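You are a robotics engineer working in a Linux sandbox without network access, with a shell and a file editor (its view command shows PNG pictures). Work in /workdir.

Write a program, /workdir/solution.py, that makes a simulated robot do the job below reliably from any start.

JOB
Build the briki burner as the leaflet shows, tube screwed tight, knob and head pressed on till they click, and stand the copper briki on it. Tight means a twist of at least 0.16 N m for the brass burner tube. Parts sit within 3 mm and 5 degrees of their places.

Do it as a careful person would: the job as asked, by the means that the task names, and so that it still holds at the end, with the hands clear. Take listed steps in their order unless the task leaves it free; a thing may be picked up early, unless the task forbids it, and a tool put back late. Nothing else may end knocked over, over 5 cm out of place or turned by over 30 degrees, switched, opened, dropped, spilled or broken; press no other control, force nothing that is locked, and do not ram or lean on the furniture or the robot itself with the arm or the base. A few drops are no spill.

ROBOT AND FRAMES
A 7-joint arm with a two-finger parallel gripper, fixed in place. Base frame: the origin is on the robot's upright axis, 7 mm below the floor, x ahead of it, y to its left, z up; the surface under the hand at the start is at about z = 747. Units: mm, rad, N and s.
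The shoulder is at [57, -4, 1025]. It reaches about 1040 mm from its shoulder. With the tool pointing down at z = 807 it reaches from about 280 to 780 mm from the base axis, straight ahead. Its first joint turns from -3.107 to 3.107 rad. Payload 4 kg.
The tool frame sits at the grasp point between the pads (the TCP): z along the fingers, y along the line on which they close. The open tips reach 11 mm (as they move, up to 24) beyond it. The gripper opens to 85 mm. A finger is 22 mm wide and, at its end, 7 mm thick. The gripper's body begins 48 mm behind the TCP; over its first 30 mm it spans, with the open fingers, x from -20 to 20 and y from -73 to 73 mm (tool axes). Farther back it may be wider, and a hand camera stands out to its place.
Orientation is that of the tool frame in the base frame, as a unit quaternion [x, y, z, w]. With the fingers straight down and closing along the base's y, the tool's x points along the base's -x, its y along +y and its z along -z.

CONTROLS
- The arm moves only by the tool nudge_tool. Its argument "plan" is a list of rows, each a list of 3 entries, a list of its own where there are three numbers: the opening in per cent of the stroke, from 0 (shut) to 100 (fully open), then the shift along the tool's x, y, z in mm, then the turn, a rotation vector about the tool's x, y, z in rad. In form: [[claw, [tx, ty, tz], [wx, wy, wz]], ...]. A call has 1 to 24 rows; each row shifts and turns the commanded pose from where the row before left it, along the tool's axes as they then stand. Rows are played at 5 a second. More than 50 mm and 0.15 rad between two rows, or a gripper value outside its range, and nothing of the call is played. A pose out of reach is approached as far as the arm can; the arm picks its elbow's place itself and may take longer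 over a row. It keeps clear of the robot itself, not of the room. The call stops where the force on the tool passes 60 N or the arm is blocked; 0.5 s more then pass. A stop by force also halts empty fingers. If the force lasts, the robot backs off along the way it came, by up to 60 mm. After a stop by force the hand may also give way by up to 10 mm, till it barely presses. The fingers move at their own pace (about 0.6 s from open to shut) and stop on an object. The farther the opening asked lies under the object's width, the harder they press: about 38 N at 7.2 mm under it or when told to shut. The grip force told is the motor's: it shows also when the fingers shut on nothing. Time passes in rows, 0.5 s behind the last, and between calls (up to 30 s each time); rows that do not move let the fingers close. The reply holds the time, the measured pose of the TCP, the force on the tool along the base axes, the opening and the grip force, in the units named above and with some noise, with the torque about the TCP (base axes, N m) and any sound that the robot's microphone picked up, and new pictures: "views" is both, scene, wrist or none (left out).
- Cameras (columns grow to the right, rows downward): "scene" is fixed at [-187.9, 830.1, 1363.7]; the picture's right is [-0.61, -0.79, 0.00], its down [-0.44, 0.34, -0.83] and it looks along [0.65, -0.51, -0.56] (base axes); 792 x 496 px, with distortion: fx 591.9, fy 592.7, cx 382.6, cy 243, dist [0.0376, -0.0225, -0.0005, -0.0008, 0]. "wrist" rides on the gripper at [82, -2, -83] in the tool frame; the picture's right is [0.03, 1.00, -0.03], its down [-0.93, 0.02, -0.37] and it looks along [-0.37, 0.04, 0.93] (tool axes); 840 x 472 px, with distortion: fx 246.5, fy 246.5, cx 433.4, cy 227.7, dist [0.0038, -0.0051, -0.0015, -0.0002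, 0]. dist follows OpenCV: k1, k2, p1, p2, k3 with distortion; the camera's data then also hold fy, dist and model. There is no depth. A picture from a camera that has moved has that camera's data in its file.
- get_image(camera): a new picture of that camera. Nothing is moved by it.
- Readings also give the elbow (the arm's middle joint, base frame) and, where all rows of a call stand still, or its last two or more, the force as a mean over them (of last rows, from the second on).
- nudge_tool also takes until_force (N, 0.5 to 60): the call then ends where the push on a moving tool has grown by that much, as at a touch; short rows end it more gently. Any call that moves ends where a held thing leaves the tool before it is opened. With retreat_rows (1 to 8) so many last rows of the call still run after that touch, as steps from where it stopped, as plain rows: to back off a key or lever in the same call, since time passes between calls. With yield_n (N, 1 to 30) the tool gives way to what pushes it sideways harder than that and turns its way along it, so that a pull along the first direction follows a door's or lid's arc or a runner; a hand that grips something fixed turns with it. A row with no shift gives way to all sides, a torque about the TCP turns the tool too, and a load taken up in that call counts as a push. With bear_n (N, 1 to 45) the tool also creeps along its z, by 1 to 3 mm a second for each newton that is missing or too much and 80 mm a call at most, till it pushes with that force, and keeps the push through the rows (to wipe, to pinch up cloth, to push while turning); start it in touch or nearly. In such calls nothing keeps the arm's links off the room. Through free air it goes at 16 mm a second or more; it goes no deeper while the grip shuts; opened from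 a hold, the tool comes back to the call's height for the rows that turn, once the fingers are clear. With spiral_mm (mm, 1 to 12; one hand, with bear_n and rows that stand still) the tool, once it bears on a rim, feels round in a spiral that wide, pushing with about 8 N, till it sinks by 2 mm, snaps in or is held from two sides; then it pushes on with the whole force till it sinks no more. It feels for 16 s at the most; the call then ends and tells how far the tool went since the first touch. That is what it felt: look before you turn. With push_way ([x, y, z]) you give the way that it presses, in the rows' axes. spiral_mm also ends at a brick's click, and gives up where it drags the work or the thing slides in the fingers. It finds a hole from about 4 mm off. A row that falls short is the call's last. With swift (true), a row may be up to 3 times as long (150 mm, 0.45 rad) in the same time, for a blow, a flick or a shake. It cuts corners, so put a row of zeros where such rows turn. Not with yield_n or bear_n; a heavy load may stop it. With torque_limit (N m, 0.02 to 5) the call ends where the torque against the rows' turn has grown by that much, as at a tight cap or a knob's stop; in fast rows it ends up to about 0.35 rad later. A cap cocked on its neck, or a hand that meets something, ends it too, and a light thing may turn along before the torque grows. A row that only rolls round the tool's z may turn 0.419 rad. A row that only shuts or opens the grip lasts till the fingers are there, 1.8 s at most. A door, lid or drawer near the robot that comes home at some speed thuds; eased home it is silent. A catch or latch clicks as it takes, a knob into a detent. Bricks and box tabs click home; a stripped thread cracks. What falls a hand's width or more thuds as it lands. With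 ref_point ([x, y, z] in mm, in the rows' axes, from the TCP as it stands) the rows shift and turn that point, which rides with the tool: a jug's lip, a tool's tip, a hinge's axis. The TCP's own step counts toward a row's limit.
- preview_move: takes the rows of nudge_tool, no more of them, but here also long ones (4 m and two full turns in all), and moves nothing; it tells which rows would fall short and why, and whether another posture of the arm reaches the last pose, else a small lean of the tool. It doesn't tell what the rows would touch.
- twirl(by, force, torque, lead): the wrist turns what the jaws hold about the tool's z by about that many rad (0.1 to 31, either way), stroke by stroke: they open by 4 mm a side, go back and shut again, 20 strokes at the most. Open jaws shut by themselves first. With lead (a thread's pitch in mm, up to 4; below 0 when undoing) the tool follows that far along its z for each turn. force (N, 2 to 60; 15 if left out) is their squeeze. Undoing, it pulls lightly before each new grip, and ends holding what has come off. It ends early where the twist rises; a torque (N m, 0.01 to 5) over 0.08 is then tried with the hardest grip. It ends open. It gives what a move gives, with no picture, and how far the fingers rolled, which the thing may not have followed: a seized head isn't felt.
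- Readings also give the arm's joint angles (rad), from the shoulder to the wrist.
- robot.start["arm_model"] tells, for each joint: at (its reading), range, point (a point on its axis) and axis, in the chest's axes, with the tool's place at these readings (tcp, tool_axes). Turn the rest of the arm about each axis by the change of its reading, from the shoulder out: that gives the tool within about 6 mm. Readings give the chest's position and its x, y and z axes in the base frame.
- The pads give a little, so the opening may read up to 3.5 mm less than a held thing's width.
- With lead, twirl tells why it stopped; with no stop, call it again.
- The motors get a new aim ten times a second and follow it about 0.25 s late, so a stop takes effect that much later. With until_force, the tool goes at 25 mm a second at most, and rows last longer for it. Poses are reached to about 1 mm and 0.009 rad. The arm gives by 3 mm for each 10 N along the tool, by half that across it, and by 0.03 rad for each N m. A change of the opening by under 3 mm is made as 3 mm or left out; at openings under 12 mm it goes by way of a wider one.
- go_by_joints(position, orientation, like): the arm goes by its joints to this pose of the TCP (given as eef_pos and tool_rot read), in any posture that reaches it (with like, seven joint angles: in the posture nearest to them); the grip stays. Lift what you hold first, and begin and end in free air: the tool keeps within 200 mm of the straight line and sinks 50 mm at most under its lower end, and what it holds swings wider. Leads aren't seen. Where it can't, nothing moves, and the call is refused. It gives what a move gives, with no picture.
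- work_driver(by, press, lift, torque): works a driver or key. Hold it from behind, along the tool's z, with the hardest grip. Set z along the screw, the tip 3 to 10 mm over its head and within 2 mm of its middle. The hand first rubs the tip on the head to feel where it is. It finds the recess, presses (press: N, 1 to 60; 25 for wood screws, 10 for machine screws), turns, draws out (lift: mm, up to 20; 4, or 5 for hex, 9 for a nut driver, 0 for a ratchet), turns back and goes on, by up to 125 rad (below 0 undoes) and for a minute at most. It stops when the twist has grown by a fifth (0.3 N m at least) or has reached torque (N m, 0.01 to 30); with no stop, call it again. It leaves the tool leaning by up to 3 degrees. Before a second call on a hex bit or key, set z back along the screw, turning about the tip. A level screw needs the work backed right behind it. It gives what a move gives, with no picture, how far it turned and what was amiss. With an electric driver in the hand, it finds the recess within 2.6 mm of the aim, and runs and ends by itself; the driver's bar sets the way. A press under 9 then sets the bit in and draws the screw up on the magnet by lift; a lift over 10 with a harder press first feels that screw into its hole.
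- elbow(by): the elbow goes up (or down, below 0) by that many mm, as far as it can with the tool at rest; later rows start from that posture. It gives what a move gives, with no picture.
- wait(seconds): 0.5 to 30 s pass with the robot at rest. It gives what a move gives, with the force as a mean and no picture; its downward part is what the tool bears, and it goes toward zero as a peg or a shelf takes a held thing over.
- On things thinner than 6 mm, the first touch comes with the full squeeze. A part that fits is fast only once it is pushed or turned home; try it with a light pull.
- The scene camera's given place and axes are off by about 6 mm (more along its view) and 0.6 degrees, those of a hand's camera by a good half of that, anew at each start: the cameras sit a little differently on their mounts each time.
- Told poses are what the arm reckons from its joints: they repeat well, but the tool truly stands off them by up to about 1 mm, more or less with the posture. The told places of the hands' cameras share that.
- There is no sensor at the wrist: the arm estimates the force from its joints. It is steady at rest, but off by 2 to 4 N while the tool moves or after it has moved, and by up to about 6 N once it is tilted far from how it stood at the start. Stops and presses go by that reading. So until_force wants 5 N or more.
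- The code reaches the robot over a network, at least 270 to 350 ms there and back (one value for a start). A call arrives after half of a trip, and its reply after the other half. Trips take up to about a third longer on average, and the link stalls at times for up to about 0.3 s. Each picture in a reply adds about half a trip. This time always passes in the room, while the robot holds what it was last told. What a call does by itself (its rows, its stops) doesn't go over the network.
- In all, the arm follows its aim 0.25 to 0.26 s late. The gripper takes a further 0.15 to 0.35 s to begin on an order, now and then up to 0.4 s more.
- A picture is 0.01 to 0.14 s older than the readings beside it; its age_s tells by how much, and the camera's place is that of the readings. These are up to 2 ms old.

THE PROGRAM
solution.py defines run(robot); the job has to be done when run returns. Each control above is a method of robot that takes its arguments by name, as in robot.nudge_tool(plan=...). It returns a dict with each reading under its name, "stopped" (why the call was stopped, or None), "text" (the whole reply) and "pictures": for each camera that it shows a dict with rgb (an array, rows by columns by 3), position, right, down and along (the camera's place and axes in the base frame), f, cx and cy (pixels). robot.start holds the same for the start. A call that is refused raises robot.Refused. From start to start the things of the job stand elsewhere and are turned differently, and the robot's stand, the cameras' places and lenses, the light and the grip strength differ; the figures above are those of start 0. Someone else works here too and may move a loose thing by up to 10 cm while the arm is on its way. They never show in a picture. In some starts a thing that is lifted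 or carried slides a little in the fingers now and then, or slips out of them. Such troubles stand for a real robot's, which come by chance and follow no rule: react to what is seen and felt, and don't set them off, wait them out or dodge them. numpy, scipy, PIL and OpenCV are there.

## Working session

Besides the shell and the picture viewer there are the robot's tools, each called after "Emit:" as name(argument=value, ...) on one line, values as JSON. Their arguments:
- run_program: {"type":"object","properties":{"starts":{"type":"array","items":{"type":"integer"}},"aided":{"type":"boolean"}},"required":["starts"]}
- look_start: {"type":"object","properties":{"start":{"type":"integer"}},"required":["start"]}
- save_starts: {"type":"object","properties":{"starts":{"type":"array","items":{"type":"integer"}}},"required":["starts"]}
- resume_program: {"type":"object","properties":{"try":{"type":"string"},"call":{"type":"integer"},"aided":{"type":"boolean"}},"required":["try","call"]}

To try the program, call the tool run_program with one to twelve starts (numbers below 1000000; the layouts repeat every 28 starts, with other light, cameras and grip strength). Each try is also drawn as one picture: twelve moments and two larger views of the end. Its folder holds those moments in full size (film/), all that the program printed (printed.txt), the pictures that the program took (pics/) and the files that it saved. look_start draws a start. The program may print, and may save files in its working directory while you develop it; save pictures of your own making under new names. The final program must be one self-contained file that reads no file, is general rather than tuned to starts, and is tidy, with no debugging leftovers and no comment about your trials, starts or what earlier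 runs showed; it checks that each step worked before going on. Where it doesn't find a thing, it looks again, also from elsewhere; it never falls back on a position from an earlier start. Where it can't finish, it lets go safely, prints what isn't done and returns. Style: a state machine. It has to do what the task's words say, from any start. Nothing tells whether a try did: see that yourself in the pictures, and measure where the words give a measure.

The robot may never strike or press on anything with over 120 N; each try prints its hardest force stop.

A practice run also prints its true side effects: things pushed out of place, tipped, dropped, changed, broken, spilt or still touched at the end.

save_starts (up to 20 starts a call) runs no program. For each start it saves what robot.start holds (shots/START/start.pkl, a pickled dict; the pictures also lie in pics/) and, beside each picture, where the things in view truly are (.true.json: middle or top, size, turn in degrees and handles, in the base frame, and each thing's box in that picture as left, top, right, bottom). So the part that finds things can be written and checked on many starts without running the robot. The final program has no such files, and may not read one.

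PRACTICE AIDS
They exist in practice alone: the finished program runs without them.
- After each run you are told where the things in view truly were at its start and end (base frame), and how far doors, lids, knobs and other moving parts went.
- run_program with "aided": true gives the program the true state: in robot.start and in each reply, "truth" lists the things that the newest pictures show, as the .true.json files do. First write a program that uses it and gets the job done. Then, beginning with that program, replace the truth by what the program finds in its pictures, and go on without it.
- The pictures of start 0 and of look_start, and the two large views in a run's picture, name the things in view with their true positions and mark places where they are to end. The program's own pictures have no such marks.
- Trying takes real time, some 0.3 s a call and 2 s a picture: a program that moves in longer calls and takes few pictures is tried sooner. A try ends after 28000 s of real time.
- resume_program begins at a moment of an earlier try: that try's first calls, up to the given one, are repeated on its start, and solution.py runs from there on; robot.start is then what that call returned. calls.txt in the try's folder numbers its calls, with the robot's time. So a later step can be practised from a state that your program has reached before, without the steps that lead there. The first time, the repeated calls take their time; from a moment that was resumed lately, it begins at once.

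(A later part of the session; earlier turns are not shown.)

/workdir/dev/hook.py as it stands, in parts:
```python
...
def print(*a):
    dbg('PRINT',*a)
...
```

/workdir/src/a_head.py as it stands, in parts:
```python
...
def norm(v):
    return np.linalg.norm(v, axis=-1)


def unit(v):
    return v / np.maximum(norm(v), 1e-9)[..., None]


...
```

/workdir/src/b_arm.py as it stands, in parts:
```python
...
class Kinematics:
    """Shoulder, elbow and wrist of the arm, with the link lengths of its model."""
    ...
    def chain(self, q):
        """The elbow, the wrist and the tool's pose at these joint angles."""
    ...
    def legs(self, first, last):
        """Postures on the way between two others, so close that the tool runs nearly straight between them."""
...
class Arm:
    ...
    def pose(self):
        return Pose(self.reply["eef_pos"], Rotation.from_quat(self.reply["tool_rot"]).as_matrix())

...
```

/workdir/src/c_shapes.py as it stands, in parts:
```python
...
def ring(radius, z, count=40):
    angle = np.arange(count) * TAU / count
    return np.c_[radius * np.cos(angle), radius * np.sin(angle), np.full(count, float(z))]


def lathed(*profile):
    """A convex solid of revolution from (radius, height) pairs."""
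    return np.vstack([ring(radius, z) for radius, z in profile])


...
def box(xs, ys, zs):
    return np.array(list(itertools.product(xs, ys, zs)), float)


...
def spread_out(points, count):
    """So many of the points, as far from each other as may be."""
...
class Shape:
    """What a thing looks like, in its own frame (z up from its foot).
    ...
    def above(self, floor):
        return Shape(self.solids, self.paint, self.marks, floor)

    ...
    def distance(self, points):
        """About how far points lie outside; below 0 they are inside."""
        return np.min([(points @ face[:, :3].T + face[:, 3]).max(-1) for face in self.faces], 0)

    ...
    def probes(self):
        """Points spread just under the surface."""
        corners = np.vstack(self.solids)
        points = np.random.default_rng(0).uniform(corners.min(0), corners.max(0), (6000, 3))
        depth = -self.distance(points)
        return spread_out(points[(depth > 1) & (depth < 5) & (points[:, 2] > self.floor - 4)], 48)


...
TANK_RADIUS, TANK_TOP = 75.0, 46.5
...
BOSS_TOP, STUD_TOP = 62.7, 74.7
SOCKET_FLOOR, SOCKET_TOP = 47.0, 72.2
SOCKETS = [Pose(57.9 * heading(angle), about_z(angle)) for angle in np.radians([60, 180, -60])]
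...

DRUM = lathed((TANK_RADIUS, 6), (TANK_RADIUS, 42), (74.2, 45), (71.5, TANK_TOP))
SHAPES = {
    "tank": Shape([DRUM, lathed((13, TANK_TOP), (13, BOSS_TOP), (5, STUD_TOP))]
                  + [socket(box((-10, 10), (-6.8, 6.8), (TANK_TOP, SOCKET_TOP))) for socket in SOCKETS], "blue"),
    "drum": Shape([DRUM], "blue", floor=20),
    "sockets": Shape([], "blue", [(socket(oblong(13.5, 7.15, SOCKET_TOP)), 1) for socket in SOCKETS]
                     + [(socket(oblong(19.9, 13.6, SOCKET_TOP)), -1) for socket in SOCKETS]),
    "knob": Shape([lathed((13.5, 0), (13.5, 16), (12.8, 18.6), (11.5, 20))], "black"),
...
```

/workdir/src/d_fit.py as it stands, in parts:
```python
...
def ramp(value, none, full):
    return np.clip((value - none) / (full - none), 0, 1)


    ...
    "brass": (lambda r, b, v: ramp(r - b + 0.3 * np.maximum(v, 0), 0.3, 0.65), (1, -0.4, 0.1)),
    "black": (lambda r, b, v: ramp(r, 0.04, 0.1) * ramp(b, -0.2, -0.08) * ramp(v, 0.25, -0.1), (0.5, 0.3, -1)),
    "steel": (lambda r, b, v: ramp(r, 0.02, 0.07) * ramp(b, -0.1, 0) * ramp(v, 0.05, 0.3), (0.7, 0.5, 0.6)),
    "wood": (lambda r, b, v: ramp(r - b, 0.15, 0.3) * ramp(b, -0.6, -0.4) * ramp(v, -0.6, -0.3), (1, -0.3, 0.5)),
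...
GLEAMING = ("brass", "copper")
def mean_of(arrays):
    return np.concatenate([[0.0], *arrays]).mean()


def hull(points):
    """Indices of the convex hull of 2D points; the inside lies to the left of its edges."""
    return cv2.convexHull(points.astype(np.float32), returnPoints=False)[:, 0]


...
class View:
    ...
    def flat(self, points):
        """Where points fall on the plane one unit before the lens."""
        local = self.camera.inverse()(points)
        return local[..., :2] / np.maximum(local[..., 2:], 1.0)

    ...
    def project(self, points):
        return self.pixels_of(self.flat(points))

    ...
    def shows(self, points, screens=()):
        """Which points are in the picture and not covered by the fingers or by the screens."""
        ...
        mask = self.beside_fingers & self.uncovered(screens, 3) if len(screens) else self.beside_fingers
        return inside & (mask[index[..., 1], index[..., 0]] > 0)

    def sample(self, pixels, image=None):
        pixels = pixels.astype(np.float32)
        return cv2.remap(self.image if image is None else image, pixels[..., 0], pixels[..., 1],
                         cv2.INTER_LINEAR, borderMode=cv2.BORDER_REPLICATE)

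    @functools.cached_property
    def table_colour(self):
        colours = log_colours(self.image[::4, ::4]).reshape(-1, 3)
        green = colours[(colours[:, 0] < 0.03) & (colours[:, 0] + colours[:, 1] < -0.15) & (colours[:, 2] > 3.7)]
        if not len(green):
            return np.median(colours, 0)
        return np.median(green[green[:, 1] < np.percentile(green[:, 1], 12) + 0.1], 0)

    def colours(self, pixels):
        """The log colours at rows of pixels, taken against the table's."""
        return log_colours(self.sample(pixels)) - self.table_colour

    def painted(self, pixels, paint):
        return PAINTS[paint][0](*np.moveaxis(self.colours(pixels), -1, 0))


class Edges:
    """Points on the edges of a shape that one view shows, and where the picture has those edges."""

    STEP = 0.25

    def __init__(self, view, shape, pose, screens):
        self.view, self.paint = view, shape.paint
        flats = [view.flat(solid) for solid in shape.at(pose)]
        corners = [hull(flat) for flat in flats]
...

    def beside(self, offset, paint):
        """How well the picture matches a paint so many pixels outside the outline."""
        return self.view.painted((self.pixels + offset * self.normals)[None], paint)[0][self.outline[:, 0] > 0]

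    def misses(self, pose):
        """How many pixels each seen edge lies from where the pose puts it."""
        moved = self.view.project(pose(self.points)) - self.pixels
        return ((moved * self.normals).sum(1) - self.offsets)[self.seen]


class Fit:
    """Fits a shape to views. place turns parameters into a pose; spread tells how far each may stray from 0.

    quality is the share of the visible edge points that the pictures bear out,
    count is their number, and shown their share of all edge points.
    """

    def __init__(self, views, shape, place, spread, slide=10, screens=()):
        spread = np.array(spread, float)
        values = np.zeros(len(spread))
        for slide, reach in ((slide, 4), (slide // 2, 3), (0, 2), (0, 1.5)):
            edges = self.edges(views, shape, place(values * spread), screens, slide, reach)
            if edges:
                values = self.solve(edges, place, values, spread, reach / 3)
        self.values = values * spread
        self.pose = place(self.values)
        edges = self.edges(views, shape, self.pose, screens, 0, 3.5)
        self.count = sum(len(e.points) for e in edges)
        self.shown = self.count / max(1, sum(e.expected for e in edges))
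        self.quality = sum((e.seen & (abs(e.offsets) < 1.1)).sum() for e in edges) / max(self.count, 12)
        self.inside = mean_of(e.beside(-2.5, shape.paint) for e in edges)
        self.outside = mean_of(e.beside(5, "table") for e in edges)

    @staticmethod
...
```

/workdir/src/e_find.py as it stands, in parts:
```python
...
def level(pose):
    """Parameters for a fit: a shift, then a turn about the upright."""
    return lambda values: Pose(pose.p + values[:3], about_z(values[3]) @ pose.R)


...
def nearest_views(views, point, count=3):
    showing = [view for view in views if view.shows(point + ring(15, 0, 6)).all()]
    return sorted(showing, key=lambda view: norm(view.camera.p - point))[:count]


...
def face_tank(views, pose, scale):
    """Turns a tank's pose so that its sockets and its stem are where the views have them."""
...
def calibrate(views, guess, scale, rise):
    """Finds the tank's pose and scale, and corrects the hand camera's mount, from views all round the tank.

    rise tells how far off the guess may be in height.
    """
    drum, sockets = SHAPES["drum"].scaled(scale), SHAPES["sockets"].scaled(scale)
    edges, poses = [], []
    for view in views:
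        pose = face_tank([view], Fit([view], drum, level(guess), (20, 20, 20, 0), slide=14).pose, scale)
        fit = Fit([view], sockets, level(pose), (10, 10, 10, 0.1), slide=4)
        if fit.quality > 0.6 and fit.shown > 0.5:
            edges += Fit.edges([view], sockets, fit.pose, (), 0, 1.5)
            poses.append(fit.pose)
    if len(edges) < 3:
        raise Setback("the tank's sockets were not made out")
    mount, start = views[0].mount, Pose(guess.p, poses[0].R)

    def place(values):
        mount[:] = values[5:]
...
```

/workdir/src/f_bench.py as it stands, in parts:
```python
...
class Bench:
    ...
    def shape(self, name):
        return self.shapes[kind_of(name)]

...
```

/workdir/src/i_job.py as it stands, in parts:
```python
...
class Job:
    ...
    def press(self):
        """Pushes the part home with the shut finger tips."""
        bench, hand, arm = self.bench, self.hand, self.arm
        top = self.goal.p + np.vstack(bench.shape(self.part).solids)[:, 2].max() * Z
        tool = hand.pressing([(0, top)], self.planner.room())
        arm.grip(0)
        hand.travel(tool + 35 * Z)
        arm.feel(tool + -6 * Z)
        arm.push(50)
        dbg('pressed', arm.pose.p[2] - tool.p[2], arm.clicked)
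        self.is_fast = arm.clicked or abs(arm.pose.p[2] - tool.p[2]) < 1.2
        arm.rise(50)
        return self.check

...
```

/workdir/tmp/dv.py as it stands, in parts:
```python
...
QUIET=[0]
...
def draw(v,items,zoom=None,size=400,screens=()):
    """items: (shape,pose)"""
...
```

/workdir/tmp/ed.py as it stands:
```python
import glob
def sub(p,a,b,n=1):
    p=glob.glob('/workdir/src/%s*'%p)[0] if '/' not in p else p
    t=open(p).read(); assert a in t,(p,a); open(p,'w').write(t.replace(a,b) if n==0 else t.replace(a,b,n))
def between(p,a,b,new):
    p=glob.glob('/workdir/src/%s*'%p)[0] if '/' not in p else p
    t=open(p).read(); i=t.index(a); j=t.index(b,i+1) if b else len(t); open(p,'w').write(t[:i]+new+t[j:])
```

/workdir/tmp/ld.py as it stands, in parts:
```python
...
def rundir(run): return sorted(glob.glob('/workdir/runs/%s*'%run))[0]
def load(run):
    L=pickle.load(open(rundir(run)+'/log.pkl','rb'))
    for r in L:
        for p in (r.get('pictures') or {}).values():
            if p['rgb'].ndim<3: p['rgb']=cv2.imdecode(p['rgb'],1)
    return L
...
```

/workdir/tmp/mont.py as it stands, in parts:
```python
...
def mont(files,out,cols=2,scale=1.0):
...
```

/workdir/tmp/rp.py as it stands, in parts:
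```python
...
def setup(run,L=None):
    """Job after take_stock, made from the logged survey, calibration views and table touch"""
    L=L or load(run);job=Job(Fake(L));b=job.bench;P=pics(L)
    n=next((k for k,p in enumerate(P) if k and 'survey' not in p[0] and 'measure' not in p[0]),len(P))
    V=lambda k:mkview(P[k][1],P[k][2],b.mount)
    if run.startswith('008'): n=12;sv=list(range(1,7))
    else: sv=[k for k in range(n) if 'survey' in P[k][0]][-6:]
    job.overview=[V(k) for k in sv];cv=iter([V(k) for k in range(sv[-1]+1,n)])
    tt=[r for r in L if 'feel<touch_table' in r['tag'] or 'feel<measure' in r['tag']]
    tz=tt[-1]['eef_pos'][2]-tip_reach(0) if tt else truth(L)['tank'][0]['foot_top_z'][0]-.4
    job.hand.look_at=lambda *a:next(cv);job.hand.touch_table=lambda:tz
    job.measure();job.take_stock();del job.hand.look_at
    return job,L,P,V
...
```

View /workdir/tmp/a.jpg

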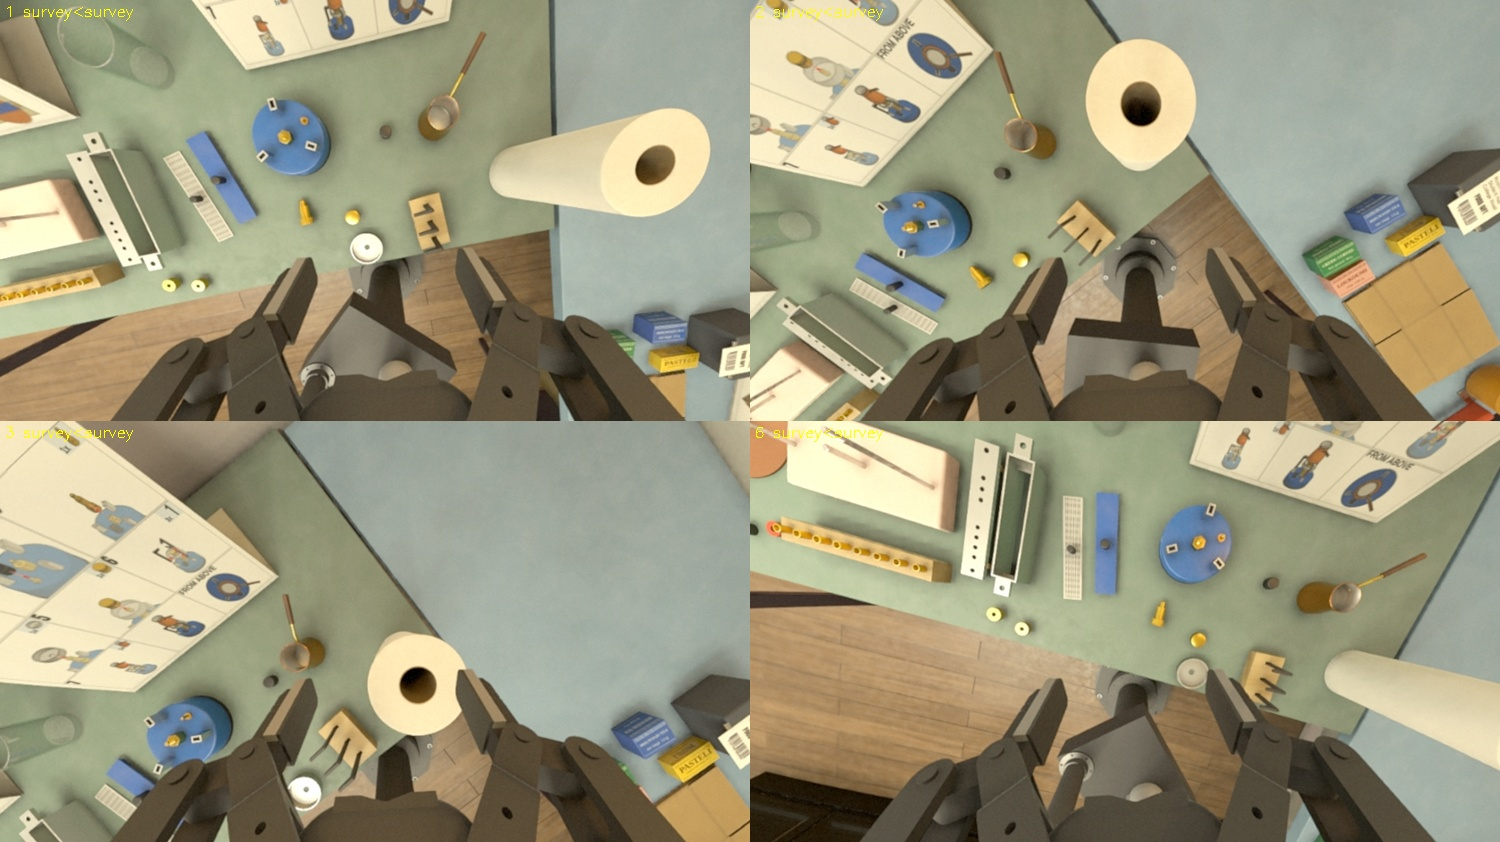

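```bash
cd /workdir/tmp && python3 - <<'E'
from ed import *
sub('/workdir/tmp/rp.py','n=12;','n=len(P);')
sub('/workdir/tmp/rp.py','cv=iter(','cv=itertools.cycle(')
sub('e_','''        pose = face_tank([view], Fit([view], drum, level(guess), (20, 20, 20, 0), slide=14).pose, scale)
        fit = Fit([view], sockets, level(pose), (10, 10, 10, 0.1), slide=4)
''','''        fit = max((Fit([view], drum, level(guess + up * Z), (20, 20, 20, 0), slide=14) for up in (-20, 0, 20)),
                  key=lambda fit: fit.quality * fit.inside)
        fit = Fit([view], sockets, level(face_tank([view], fit.pose, scale)), (10, 10, 10, 0.1), slide=4)
''')
E
export OMP_NUM_THREADS=1 OPENBLAS_NUM_THREADS=1; time python3 t9.py 008 020
```

```text
008_start20 s1.01 cal[5, 5] bl 0.59 e2.3 br 0.60 e1.3 he 0.73 e1.9 sh 0.43 e1.3 tu 0.72/0.25 e1.3 kn 0.84 e1.5 sl 0.79/0.20
008_start21 s1.01 cal[5, 5] bl 0.46 e1.0 br 0.68 e1.1 he 0.83 e1.2 sh 0.31 e1.1 tu 0.67 e0.8 kn 0.87 e1.5 sl 0.88/0.31
008_start24 s0.97 cal[5, 5] bl 0.58 e1.1 br 0.68 e0.8 he 0.74 e1.7 sh 0.55 e1.2 tu 0.66 e1.7 kn 0.81 e0.9 sl 0.92/0.15
008_start27 s0.90 cal[5, 5] bl 0.55 e0.8 br 0.75 e1.1 he 0.68 e2.8 sh 0.80 e1.3 tu 0.67 e2.6 kn 0.54 e2.0 sl 0.78/0.18
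008_start29 s0.89 cal[5, 5] bl 0.54 e0.4 br 0.52 e0.7 he 0.79 e0.6 sh 0.74 e0.8 tu 0.50 e1.6 kn 0.85 e0.7 sl 0.81/0.11
008_start30 s0.92 cal[5, 5] bl 0.65 e1.1 br 0.60 e0.6 he 0.85 e0.9 sh 0.88 e1.2 tu 0.78/0.32 e1.0 kn 0.68 e1.2 sl 0.86/0.17
008_start35 s0.97 cal[5, 5] bl 0.49 e1.0 br 0.65 e0.7 he 0.60 e1.1 sh 0.95 e1.1 tu 0.52 e2.0 kn 0.81 e1.3 sl 0.91/0.34
008_start37 s0.91 cal[5, 5] bl 0.57 e0.5 br 0.40 e1.9 he 0.86/0.31 e0.5 sh 0.47 e1.3 tu 0.74/0.45 e0.3 kn 0.94 e0.2 sl 0.95/0.25
008_start39 s0.95 cal[5, 5] bl 0.48 e0.7 br 0.65 e0.7 he 0.65/0.29 e0.4 sh 0.77 e0.9 tu 0.67 e2.5 kn 0.94 e0.8 sl 0.89/0.22
008_start43 s0.97 cal[5, 5] bl 0.49 e1.7 br 0.59 e1.4 he 0.82 e1.5 sh 0.86 e1.1 tu 0.76/0.29 e2.5 kn 0.66 e1.7 sl 0.77/0.23
008_start45 s0.98 cal[5, 5] bl 0.69 e1.1 br 0.43 e1.2 he 0.84/0.27 e1.1 sh 0.73 e1.7 tu 0.65 e0.3 kn 0.84 e0.4 sl 0.73/0.12
008_start47 s0.95 cal[5, 5] bl 0.66 e2.1 br 0.66 e3.5 he 0.80 e1.9 sh 0.36 e5.2 tu 0.63 e3.0 kn 0.64 e2.0 sl 0.62/0.15
020_start28 s1.02 cal[5, 5] bl 0.55 e0.3 br 0.61 e0.7 he 0.87 e1.0 sh 0.68 e0.2 tu 0.77 e0.7 kn 0.77 e0.9 sl 0.78/0.17
020_start31 s0.97 cal[5, 5] bl 0.56 e0.4 br 0.70 e0.2 he 0.94 e0.2 sh 0.63 e1.0 tu 0.77 e0.5 kn 0.85 e0.4 sl 0.82/0.13
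020_start32 s0.91 cal[5, 5] bl 0.54 e1.4 br 0.62 e1.5 he 0.84 e0.8 sh 0.77 e0.8 tu 0.79 e1.7 kn 0.73 e1.5 sl 0.83/0.18
020_start33 s0.94 cal[5, 5] bl 0.54 e1.5 br 0.54 e1.0 he 0.70 e0.4 sh 0.77 e1.5 tu 0.60 e1.4 kn 0.78 e1.1 sl 0.86/0.17
020_start34 s0.97 cal[5, 5] bl 0.65 e0.7 br 0.66 e0.7 he 0.80 e0.2 sh 0.92 e0.7 tu 0.67 e1.7 kn 0.86 e0.9 sl 0.94/0.19
020_start36 s0.92 cal[5, 5] bl 0.78 e0.5 br 0.67 e1.1 he 0.70/0.29 e1.5 sh 0.26 e2.2 tu 0.79/0.30 e1.2 kn 0.85 e2.2 sl 0.47/0.07
real	1m50.148s
user	3m36.176s
sys	0m1.327s
```

View /workdir/tmp/a.jpg

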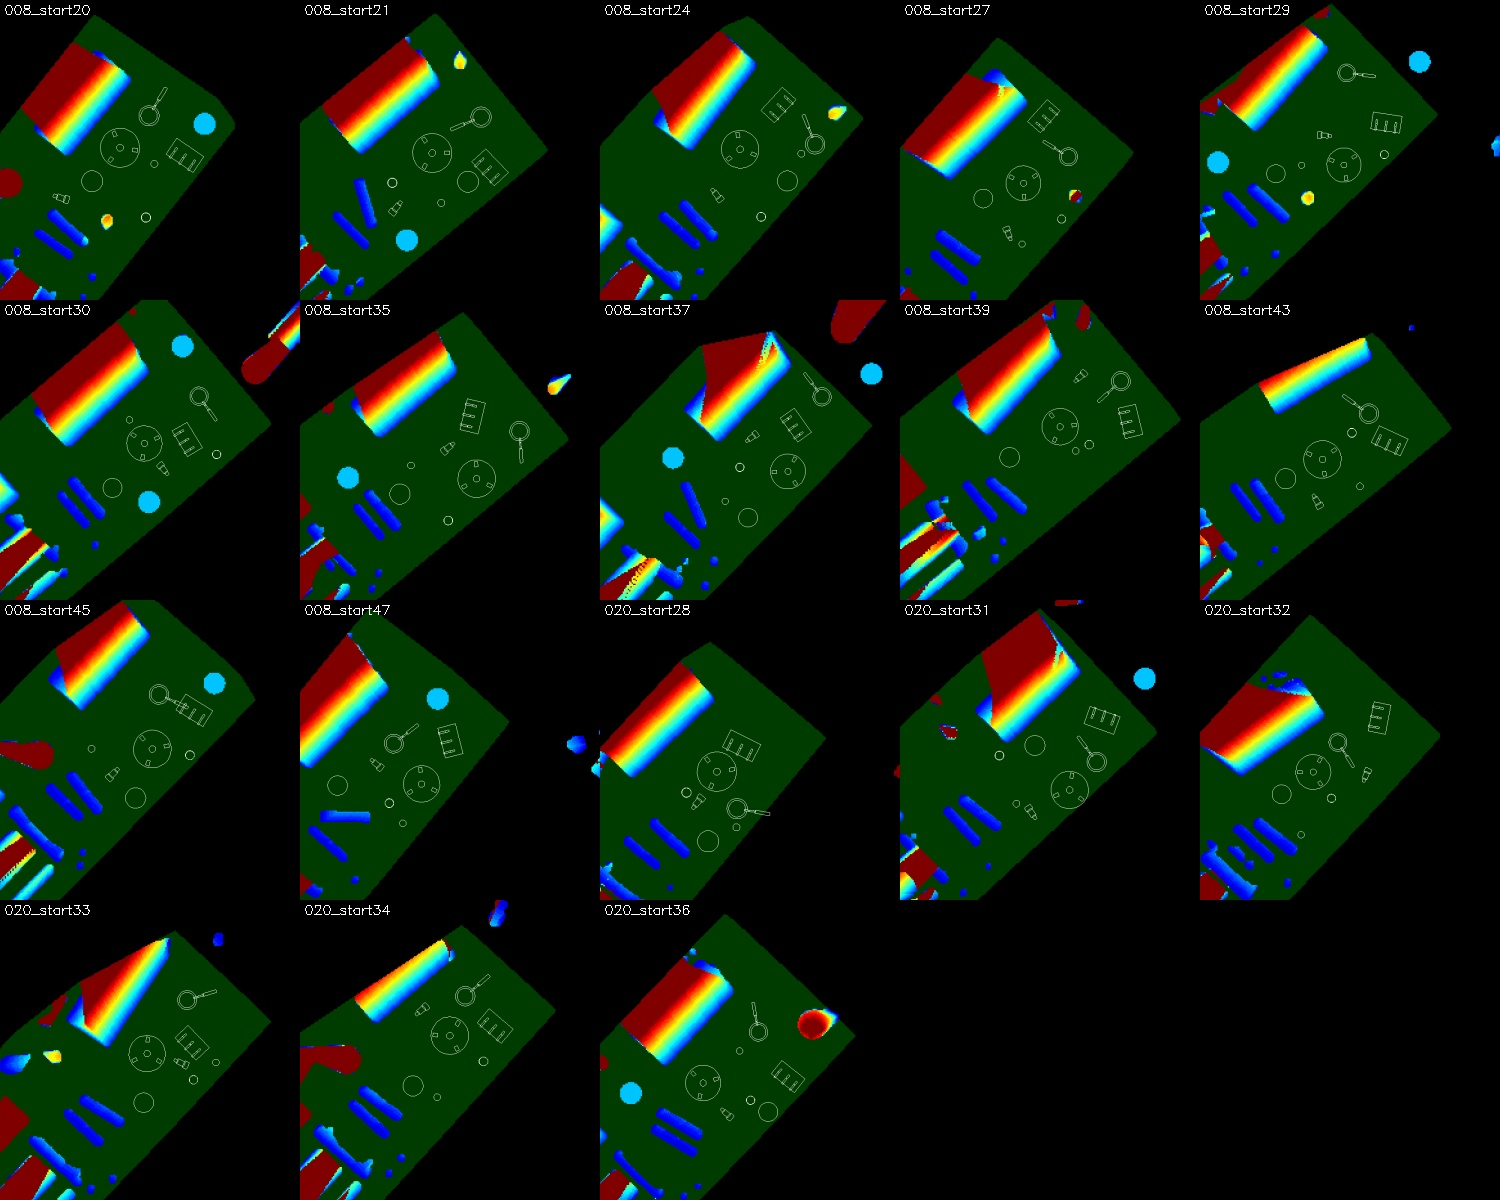

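```bash
cd /workdir/tmp && cat > t8.py <<'E'
from rp import *
QUIET[0]=1;ims=[]
for run in ('020_start36','008_start47','008_start21','008_start20'):
    job,L,P,V=setup(run);b=job.bench;p=b.pose('shield')
    for v in nearest_views(job.overview,p.p):
        f=Fit([v],b.shape('shield'),level(p),(4,4,0,0),5);print(run,f.values[:2],'%.2f %.2f %.2f'%(f.quality,f.inside,f.outside),v.table_colour,np.percentile(v.colours(v.project(p(ring(25,5)))[None])[0],[10,50,90],axis=0).T.ravel());ims.append(draw(v,[(b.shape('shield'),f.pose)],size=220))
    if '36' in run:
        p=b.pose('support 2')
        for v in nearest_views(job.overview,p.p):
            f=Fit([v],b.shape('support').above(25),level(p),(1,1,1,0),3);print('sup %.2f %.2f'%(f.quality,f.inside),np.percentile(v.colours(v.project(p(b.shape('support').probes))[None])[0],[10,50,90],axis=0).T.ravel())
mont(ims,'b.jpg',6)
E
python3 t8.py
```

```text
020_start36 [-0.51  0.38] 0.86 0.92 0.61 [-0.06 -0.31  4.83] [0.06 0.06 0.1  0.11 0.16 0.19 0.62 0.69 0.71]
020_start36 [ 0.12 -0.33] 0.91 0.03 0.16 [-0.06 -0.31  4.82] [0.14 0.15 0.16 0.02 0.03 0.04 0.14 0.23 0.28]
sup 1.00 0.45 [ 0.23  0.3   0.34 -0.37 -0.25 -0.04 -1.08 -0.78 -0.37]
sup 0.95 0.44 [ 0.09  0.33  0.38 -0.54 -0.37  0.03 -0.92 -0.58 -0.25]
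sup 0.92 0.10 [ 0.18  0.27  0.32 -0.32 -0.22  0.   -1.21 -0.81 -0.51]
008_start47 [ 0.93 -1.1 ] 0.88 0.35 0.95 [-0.15 -0.24  4.51] [0.16 0.17 0.17 0.06 0.06 0.07 0.19 0.26 0.32]
008_start47 [ 0.86 -0.44] 0.88 0.43 0.95 [-0.14 -0.24  4.47] [0.16 0.17 0.17 0.06 0.07 0.07 0.14 0.19 0.25]
008_start47 [-2.    0.18] 0.72 0.46 0.95 [-0.14 -0.24  4.55] [0.14 0.15 0.16 0.08 0.08 0.09 0.26 0.36 0.39]
008_start21 [-0.17 -0.5 ] 0.86 0.23 0.87 [-0.08 -0.29  4.98] [0.16 0.16 0.17 0.21 0.21 0.22 0.33 0.34 0.37]
008_start21 [-0.75 -0.7 ] 0.78 0.62 0.92 [-0.07 -0.29  4.83] [0.11 0.13 0.14 0.23 0.24 0.25 0.54 0.58 0.64]
008_start21 [-0.01  0.7 ] 0.80 0.96 0.97 [-0.07 -0.3   4.93] [0.08 0.13 0.15 0.22 0.23 0.25 0.51 0.57 0.62]
008_start20 [-0.28 -0.28] 1.00 0.57 0.97 [-0.08 -0.18  4.55] [0.2  0.21 0.22 0.01 0.04 0.05 0.33 0.35 0.38]
008_start20 [ 0.31 -0.4 ] 0.96 0.41 0.96 [-0.08 -0.19  4.54] [ 0.23  0.24  0.25 -0.02 -0.    0.02  0.28  0.31  0.4 ]
008_start20 [-1.1  2.1] 0.85 0.66 0.96 [-0.07 -0.18  4.52] [0.16 0.16 0.17 0.08 0.09 0.1  0.42 0.49 0.54]
```

View /workdir/tmp/b.jpg

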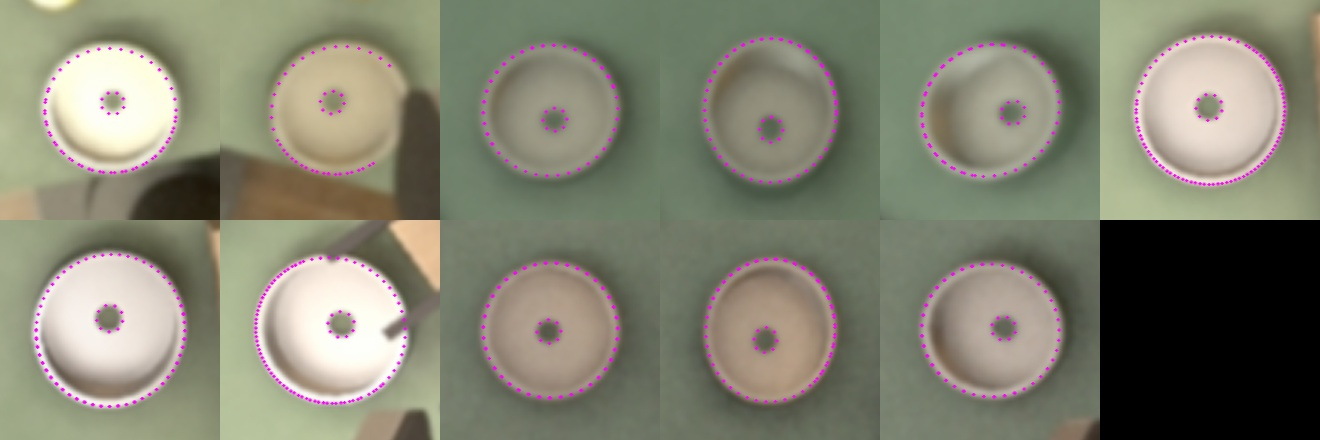

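```bash
cd /workdir/tmp && python3 - <<'E'
from ed import *
between('d_','    def beside(self','    def misses','')
sub('d_','''        self.inside = mean_of(e.beside(-2.5, shape.paint) for e in edges)
        self.outside = mean_of(e.beside(5, "table") for e in edges)
''','''        self.inside = mean_of(e.view.paint_on(self.pose(shape.probes), shape.paint, screens) for e in edges)
        self.outside = mean_of(e.view.table_round(self.pose(shape.corners)) for e in edges)
''')
sub('d_','''class Edges:''','''    def paint_on(self, points, paint, screens):
        """How well each of the points that are shown matches a paint."""
        return self.painted(self.project(points)[None], paint)[0][self.shows(points, screens)]

    def table_round(self, points):
        """How well the picture matches the table just outside the outline of points."""
        points = points[hull(self.flat(points))]
        pixels = self.project(points)
        return self.painted((pixels + 5 * unit(pixels - pixels.mean(0)))[None], "table")[0][self.shows(points)]


class Edges:''')
sub('d_','''-1, 0))


    def paint_on''','''-1, 0))

    def paint_on''')
sub('d_','ramp(b, -0.2, -0.08) * ramp(v, 0.25, -0.1)','ramp(b, -0.5, -0.25) * ramp(v, 0.25, -0.1)')
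sub('d_','ramp(v, 0.05, 0.3), (0.7','ramp(v, -0.1, 0.15), (0.7')
sub('d_','''    count is their number, and shown their share of all edge points.
''','''    count is their number, and shown their share of all edge points.
    inside tells how well the thing has its paint, outside how much bare table is seen round it.
''')
sub('c_','''    @functools.cached_property
    def faces(self):''','''    @functools.cached_property
    def corners(self):
        return np.vstack(self.solids)

    @functools.cached_property
    def faces(self):''')
sub('c_','''        corners = np.vstack(self.solids)
        points = np.random.default_rng(0).uniform(corners.min(0), corners.max(0), (6000, 3))
        depth = -self.distance(points)
        return spread_out(points[(depth > 1) & (depth < 5) & (points[:, 2] > self.floor - 4)], 48)
''','''        low, high = self.corners.min(0), self.corners.max(0)
        points = np.random.default_rng(0).uniform(low, high, (6000, 3))
        depth = -self.distance(points)
        return spread_out(points[(depth > 1.5) & (depth < 5) & (points[:, 2] > min(self.floor, high[2]) - 5)], 48)
''')
sub('c_','''DRUM = lathed''','''SLEEVES = [socket(box((-10, 10), (-6.8, 6.8), (TANK_TOP, SOCKET_TOP))) for socket in SOCKETS]
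DRUM = lathed''')
sub('c_','''    "tank": Shape([DRUM, lathed((13, TANK_TOP), (13, BOSS_TOP), (5, STUD_TOP))]
                  + [socket(box((-10, 10), (-6.8, 6.8), (TANK_TOP, SOCKET_TOP))) for socket in SOCKETS], "blue"),
''','''    "tank": Shape([DRUM, *SLEEVES, lathed((13, TANK_TOP), (13, BOSS_TOP), (5, STUD_TOP))], "blue"),
''')
sub('c_','''Shape([], "blue", [(socket''','''Shape(SLEEVES, "steel", [(socket''')
sub('c_','''SOCKET_TOP)), -1) for socket in SOCKETS]),''','''SOCKET_TOP)), -1) for socket in SOCKETS], floor=np.inf),''')
sub('i_','np.vstack(bench.shape(self.part).solids)[:, 2].max()','bench.shape(self.part).corners[:, 2].max()')
E
export OMP_NUM_THREADS=1 OPENBLAS_NUM_THREADS=1; time python3 t9.py 008 020
```

```text
008_start20 s1.01 cal[5, 5] bl 0.65 e2.3 br 0.56 e1.4 he 0.82 e1.9 sh 0.83 e1.3 tu 0.73/0.25 e1.4 kn 0.86 e1.5 sl 0.91/0.43
008_start21 s1.01 cal[5, 5] bl 0.65 e1.0 br 0.64 e1.1 he 0.85 e1.2 sh 0.62 e1.2 tu 0.69 e0.8 kn 0.92 e1.5 sl 0.90/0.40
008_start24 s0.97 cal[5, 5] bl 0.74 e1.1 br 0.74 e0.8 he 0.83 e1.7 sh 0.86 e1.2 tu 0.70 e1.7 kn 0.87 e0.9 sl 0.92/0.24
008_start27 s0.90 cal[5, 5] bl 0.65 e0.8 br 0.76 e1.1 he 0.80 e2.6 sh 0.93 e1.3 tu 0.70/0.29 e2.5 kn 0.62 e2.0 sl 0.87/0.29
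008_start29 s0.89 cal[5, 5] bl 0.74 e0.4 br 0.56 e0.7 he 0.88 e0.6 sh 0.81 e0.8 tu 0.65 e1.6 kn 0.92 e0.7 sl 0.90/0.24
008_start30 s0.92 cal[5, 5] bl 0.75 e1.1 br 0.62 e0.6 he 0.90 e0.9 sh 0.96 e1.2 tu 0.83/0.36 e1.0 kn 0.69 e1.3 sl 0.89/0.34
008_start35 s0.97 cal[5, 5] bl 0.61 e1.0 br 0.54 e0.7 he 0.74 e1.1 sh 0.97 e1.1 tu 0.62 e2.0 kn 0.88 e1.3 sl 0.95/0.46
008_start37 s0.91 cal[5, 5] bl 0.64 e0.5 br 0.42 e1.9 he 0.91/0.29 e0.5 sh 0.77 e1.2 tu 0.79/0.41 e0.3 kn 0.93 e0.2 sl 0.98/0.38
008_start39 s0.95 cal[5, 5] bl 0.65 e0.7 br 0.58 e0.7 he 0.78 e0.4 sh 0.86 e0.8 tu 0.72 e2.5 kn 0.94 e0.8 sl 0.91/0.33
008_start43 s0.97 cal[5, 5] bl 0.71 e1.7 br 0.61 e1.4 he 0.90 e1.5 sh 0.89 e1.1 tu 0.80/0.34 e2.5 kn 0.77 e1.7 sl 0.94/0.36
008_start45 s0.98 cal[5, 5] bl 0.72 e1.2 br 0.80 e0.9 he 0.89 e1.1 sh 0.95 e1.7 tu 0.68 e0.3 kn 0.91 e0.4 sl 0.81/0.24
008_start47 s0.95 cal[5, 5] bl 0.73 e2.1 br 0.71 e3.5 he 0.86/0.28 e1.9 sh 0.69 e5.2 tu 0.67 e2.8 kn 0.62 e2.0 sl 0.80/0.41
020_start28 s1.02 cal[5, 5] bl 0.68 e0.3 br 0.48 e0.8 he 0.93 e1.0 sh 0.86 e0.2 tu 0.75/0.30 e0.7 kn 0.82 e0.9 sl 0.85/0.38
020_start31 s0.97 cal[5, 5] bl 0.67 e0.4 br 0.70 e0.2 he 0.97 e0.2 sh 0.53 e1.0 tu 0.77/0.26 e0.5 kn 0.89 e0.4 sl 0.92/0.29
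020_start32 s0.91 cal[5, 5] bl 0.68 e1.4 br 0.62 e1.5 he 0.90 e0.8 sh 0.90 e0.8 tu 0.81/0.27 e1.7 kn 0.80 e1.5 sl 0.94/0.41
020_start33 s0.94 cal[5, 5] bl 0.68 e1.5 br 0.58 e1.0 he 0.79 e0.4 sh 0.85 e1.5 tu 0.80 e1.4 kn 0.91 e1.1 sl 0.87/0.27
020_start34 s0.97 cal[5, 5] bl 0.77 e0.7 br 0.68 e0.7 he 0.88 e0.2 sh 0.93 e0.7 tu 0.71 e1.7 kn 0.91 e0.9 sl 0.95/0.31
020_start36 s0.92 cal[5, 5] bl 0.78 e0.5 br 0.73 e1.1 he 0.65/0.27 e1.0 sh 0.60 e2.2 tu 0.89/0.29 e1.2 kn 0.94 e2.2 sl 0.58/0.32
real	1m54.370s
user	3m44.116s
sys	0m1.321s
```

```bash
cd /workdir && sed -n '66,80p' runs/020_start31/calls.txt; cd tmp; cat > t8.py <<'E'
from rp import *
L=load('020_start32');K=Kinematics(L[0])
n=0
for r in L[1:]:
    if r['name']!='get_image':
        n+=1
        if 73<=n<=80: print(n,r['name'],r['eef_pos'],r['joint angles'],np.round(r['args'].get('like',[]),2))
L=load('020_start34')
n=0
for r in L[1:]:
    if r['name']!='get_image':
        n+=1
        if 'carry' in r['tag'] or 'rise' in r['tag']: print(n,r['name'],r['eef_pos'],r['joint angles'],np.round(r['args'].get('like',[]),2))
    if n>62: break
print(K.low,K.high)
E
python3 t8.py; grep -B2 REFUSED ../runs/020_start34/out.txt
```

```text
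66 155.3 s get_image
67 157.5 s nudge_tool
68 163.3 s go_by_joints
69 163.7 s get_image
70 165.3 s nudge_tool
71 165.6 s get_image
72 166.8 s nudge_tool
73 170.1 s nudge_tool
74 171.7 s nudge_tool
75 173.3 s nudge_tool
76 174.9 s nudge_tool
77 176.8 s nudge_tool
78 182.7 s go_by_joints
79 183.0 s get_image
80 188.9 s go_by_joints
73 nudge_tool [417.3, 231.8, 821.4] [1.018, 0.621, 0.075, 2.061, 0.937, 0.648, 1.086] []
74 nudge_tool [417.9, 231.8, 882.0] [0.965, 0.487, 0.002, 2.011, 0.822, 0.796, 1.262] []
75 nudge_tool [418.3, 231.9, 931.9] [0.932, 0.391, -0.038, 1.95, 0.742, 0.92, 1.393] []
76 nudge_tool [417.6, 231.4, 981.8] [0.909, 0.311, -0.068, 1.873, 0.677, 1.044, 1.51] []
77 nudge_tool [418.1, 231.3, 1031.8] [0.894, 0.25, -0.086, 1.775, 0.63, 1.171, 1.616] []
78 go_by_joints [361.6, 214.7, 910.4] [0.473, 0.368, -0.061, 1.895, -0.113, 0.958, 0.421] [ 0.49  0.37 -0.04  1.9  -0.12  0.96  0.42]
79 go_by_joints [454.3, 196.4, 881.1] [0.091, 0.489, 0.009, 2.018, -0.874, 0.756, -0.764] [ 0.09  0.49  0.    2.02 -0.87  0.75 -0.77]
80 nudge_tool [454.6, 195.2, 796.8] [0.012, 0.689, -0.096, 2.068, -1.073, 0.564, -0.478] []
22 nudge_tool [437.8, 294.9, 794.5] [0.688, 0.712, 0.042, 1.724, -0.045, 0.705, -2.077] []
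29 nudge_tool [368.9, 383.0, 803.8] [0.873, 0.717, -0.026, 1.67, 0.023, 0.754, -0.122] []
30 go_by_joints [653.1, 356.1, 886.0] [0.546, 1.112, 0.04, 0.508, -0.037, 1.52, -0.045] [ 0.54  1.11  0.    0.5  -0.    1.52 -0.06]
37 nudge_tool [652.3, 356.4, 863.3] [0.541, 1.121, 0.002, 0.564, -0.002, 1.457, -0.058] []
38 nudge_tool [652.9, 356.5, 858.8] [0.539, 1.122, 0.002, 0.572, -0.002, 1.445, -0.058] []
45 nudge_tool [694.3, 453.6, 808.7] [0.831, 1.382, 0.007, 0.298, 0.564, 1.358, 1.321] []
47 go_by_joints [866.8, 318.8, 1082.4] [0.463, 0.784, 0.028, 1.138, 1.101, 0.218, 0.44] [0.45 0.78 0.   1.14 1.14 0.22 0.41]
48 nudge_tool [866.9, 318.9, 1081.7] [0.463, 0.785, 0.028, 1.138, 1.101, 0.218, 0.44] []
49 go_by_joints [722.0, 316.3, 940.5] [0.241, 0.737, -0.026, 1.614, 1.381, -0.452, 0.024] [ 0.27  0.73  0.01  1.62  1.36 -0.48  0.03]
50 go_by_joints [444.3, 311.4, 938.4] [0.084, 0.681, 0.024, 2.103, 1.616, -1.183, -0.382] [ 0.07  0.68  0.    2.1   1.62 -1.17 -0.38]
56 nudge_tool [444.0, 310.8, 821.8] [0.058, 0.998, -0.009, 2.075, 1.503, -1.168, -0.07] []
[-3.05 -2.2  -3.05  0.03 -3.05 -2.04 -3.05] [3.05 2.2  3.05 2.53 3.05 2.04 3.05]
  #46 go<move<travel  t146 [664.4, 419.9, 1027.7] F [-0.6, -0.2, -2.5] w 21.1 q3 0.01
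  #47 swing<travel<carry  t152 [866.8, 318.8, 1082.4] F [-2.3, -2.7, -2.6] w 21.1 q3 0.03
  REFUSED go_by_joints it found no way there; nothing moved
```

```bash
cd /workdir
cd tmp; cat > t8.py <<'E'
from rp import *
L=load('020_start32');K=Kinematics(L[0])
last=np.array([ 0.09,0.49,0.,2.02,-0.87,0.75,-0.77])
for first,last in [([0.965, 0.487, 0.002, 2.011, 0.822, 0.796, 1.262],last),([0.932, 0.391, -0.038, 1.95, 0.742, 0.92, 1.393],last),([0.909, 0.311, -0.068, 1.873, 0.677, 1.044, 1.51],last),([0.894, 0.25, -0.086, 1.775, 0.63, 1.171, 1.616],last),([0.463, 0.784, 0.028, 1.138, 1.101, 0.218, 0.44],np.array([0.07,0.68,0,2.1,1.62,-1.17,-0.38]))]:
    l=K.legs(np.array(first),last);print(len(l),[K.chain(q)[2].p.round().tolist() for q in np.linspace(first,l[0],5)])
# all accepted swings: greatest distance from the chord and greatest sink
import glob,os
R=[]
for d in sorted(glob.glob('/workdir/runs/020*'))+['017']:
    L=pickle.load(open(rundir(os.path.basename(d))+'/log.pkl','rb'))
    for a,b in zip(L,L[1:]):
        if b['name']=='go_by_joints':
            W=np.array([K.chain(q)[2].p for q in np.linspace(a['joint angles'],b['joint angles'],21)]);u=unit(W[-1]-W[0]);t=np.clip((W-W[0])@u,0,norm(W[-1]-W[0]))
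            R.append((norm(W-W[0]-t[:,None]*u).max(),min(W[0,2],W[-1,2])-W[:,2].min(),norm(W[-1]-W[0]),(b['time']-a['time']),abs(np.subtract(a['joint angles'],b['joint angles'])).max()))
R=np.array(R);print(R[np.argsort(-R[:,0])[:8]]);print(R[np.argsort(-R[:,1])[:4]]);print(R[np.argsort(-R[:,0]/(R[:,2]+60))[:8]])
E
python3 t8.py
```

```text
2 [[418.0, 232.0, 882.0], [398.0, 198.0, 863.0], [378.0, 179.0, 849.0], [361.0, 173.0, 840.0], [353.0, 178.0, 837.0]]
2 [[419.0, 231.0, 932.0], [397.0, 203.0, 904.0], [375.0, 188.0, 883.0], [359.0, 185.0, 869.0], [353.0, 191.0, 862.0]]
2 [[418.0, 231.0, 982.0], [396.0, 209.0, 945.0], [375.0, 198.0, 917.0], [360.0, 198.0, 898.0], [355.0, 203.0, 886.0]]
2 [[418.0, 232.0, 1032.0], [398.0, 216.0, 987.0], [378.0, 208.0, 952.0], [364.0, 209.0, 927.0], [360.0, 215.0, 909.0]]
2 [[867.0, 319.0, 1083.0], [849.0, 318.0, 1046.0], [818.0, 317.0, 1008.0], [776.0, 317.0, 973.0], [723.0, 317.0, 943.0]]
[[158.47   0.   322.94   7.9    2.35]
 [142.87   0.   320.37   8.     2.45]
 [ 84.51   0.   136.54   5.8    1.65]
 [ 64.4   12.99  27.28   4.6    1.3 ]
 [ 59.04   0.18 242.53   5.7    1.48]
 [ 57.41  33.09 260.07   6.4    1.41]
 [ 52.57   0.   145.25   4.4    0.99]
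 [ 52.37   0.71  97.23   6.     1.76]]
[[ 45.99  36.85 265.05   8.     2.48]
 [ 57.41  33.09 260.07   6.4    1.41]
 [ 28.09  27.19 278.3    3.2    0.73]
 [ 41.44  19.27 267.47   4.4    1.17]]
[[ 64.4   12.99  27.28   4.6    1.3 ]
 [ 84.51   0.   136.54   5.8    1.65]
 [158.47   0.   322.94   7.9    2.35]
 [142.87   0.   320.37   8.     2.45]
 [ 52.37   0.71  97.23   6.     1.76]
 [ 45.24   0.   112.73   4.2    0.93]
 [ 52.57   0.   145.25   4.4    0.99]
 [ 27.51   2.76  53.3    4.8    1.28]]
```

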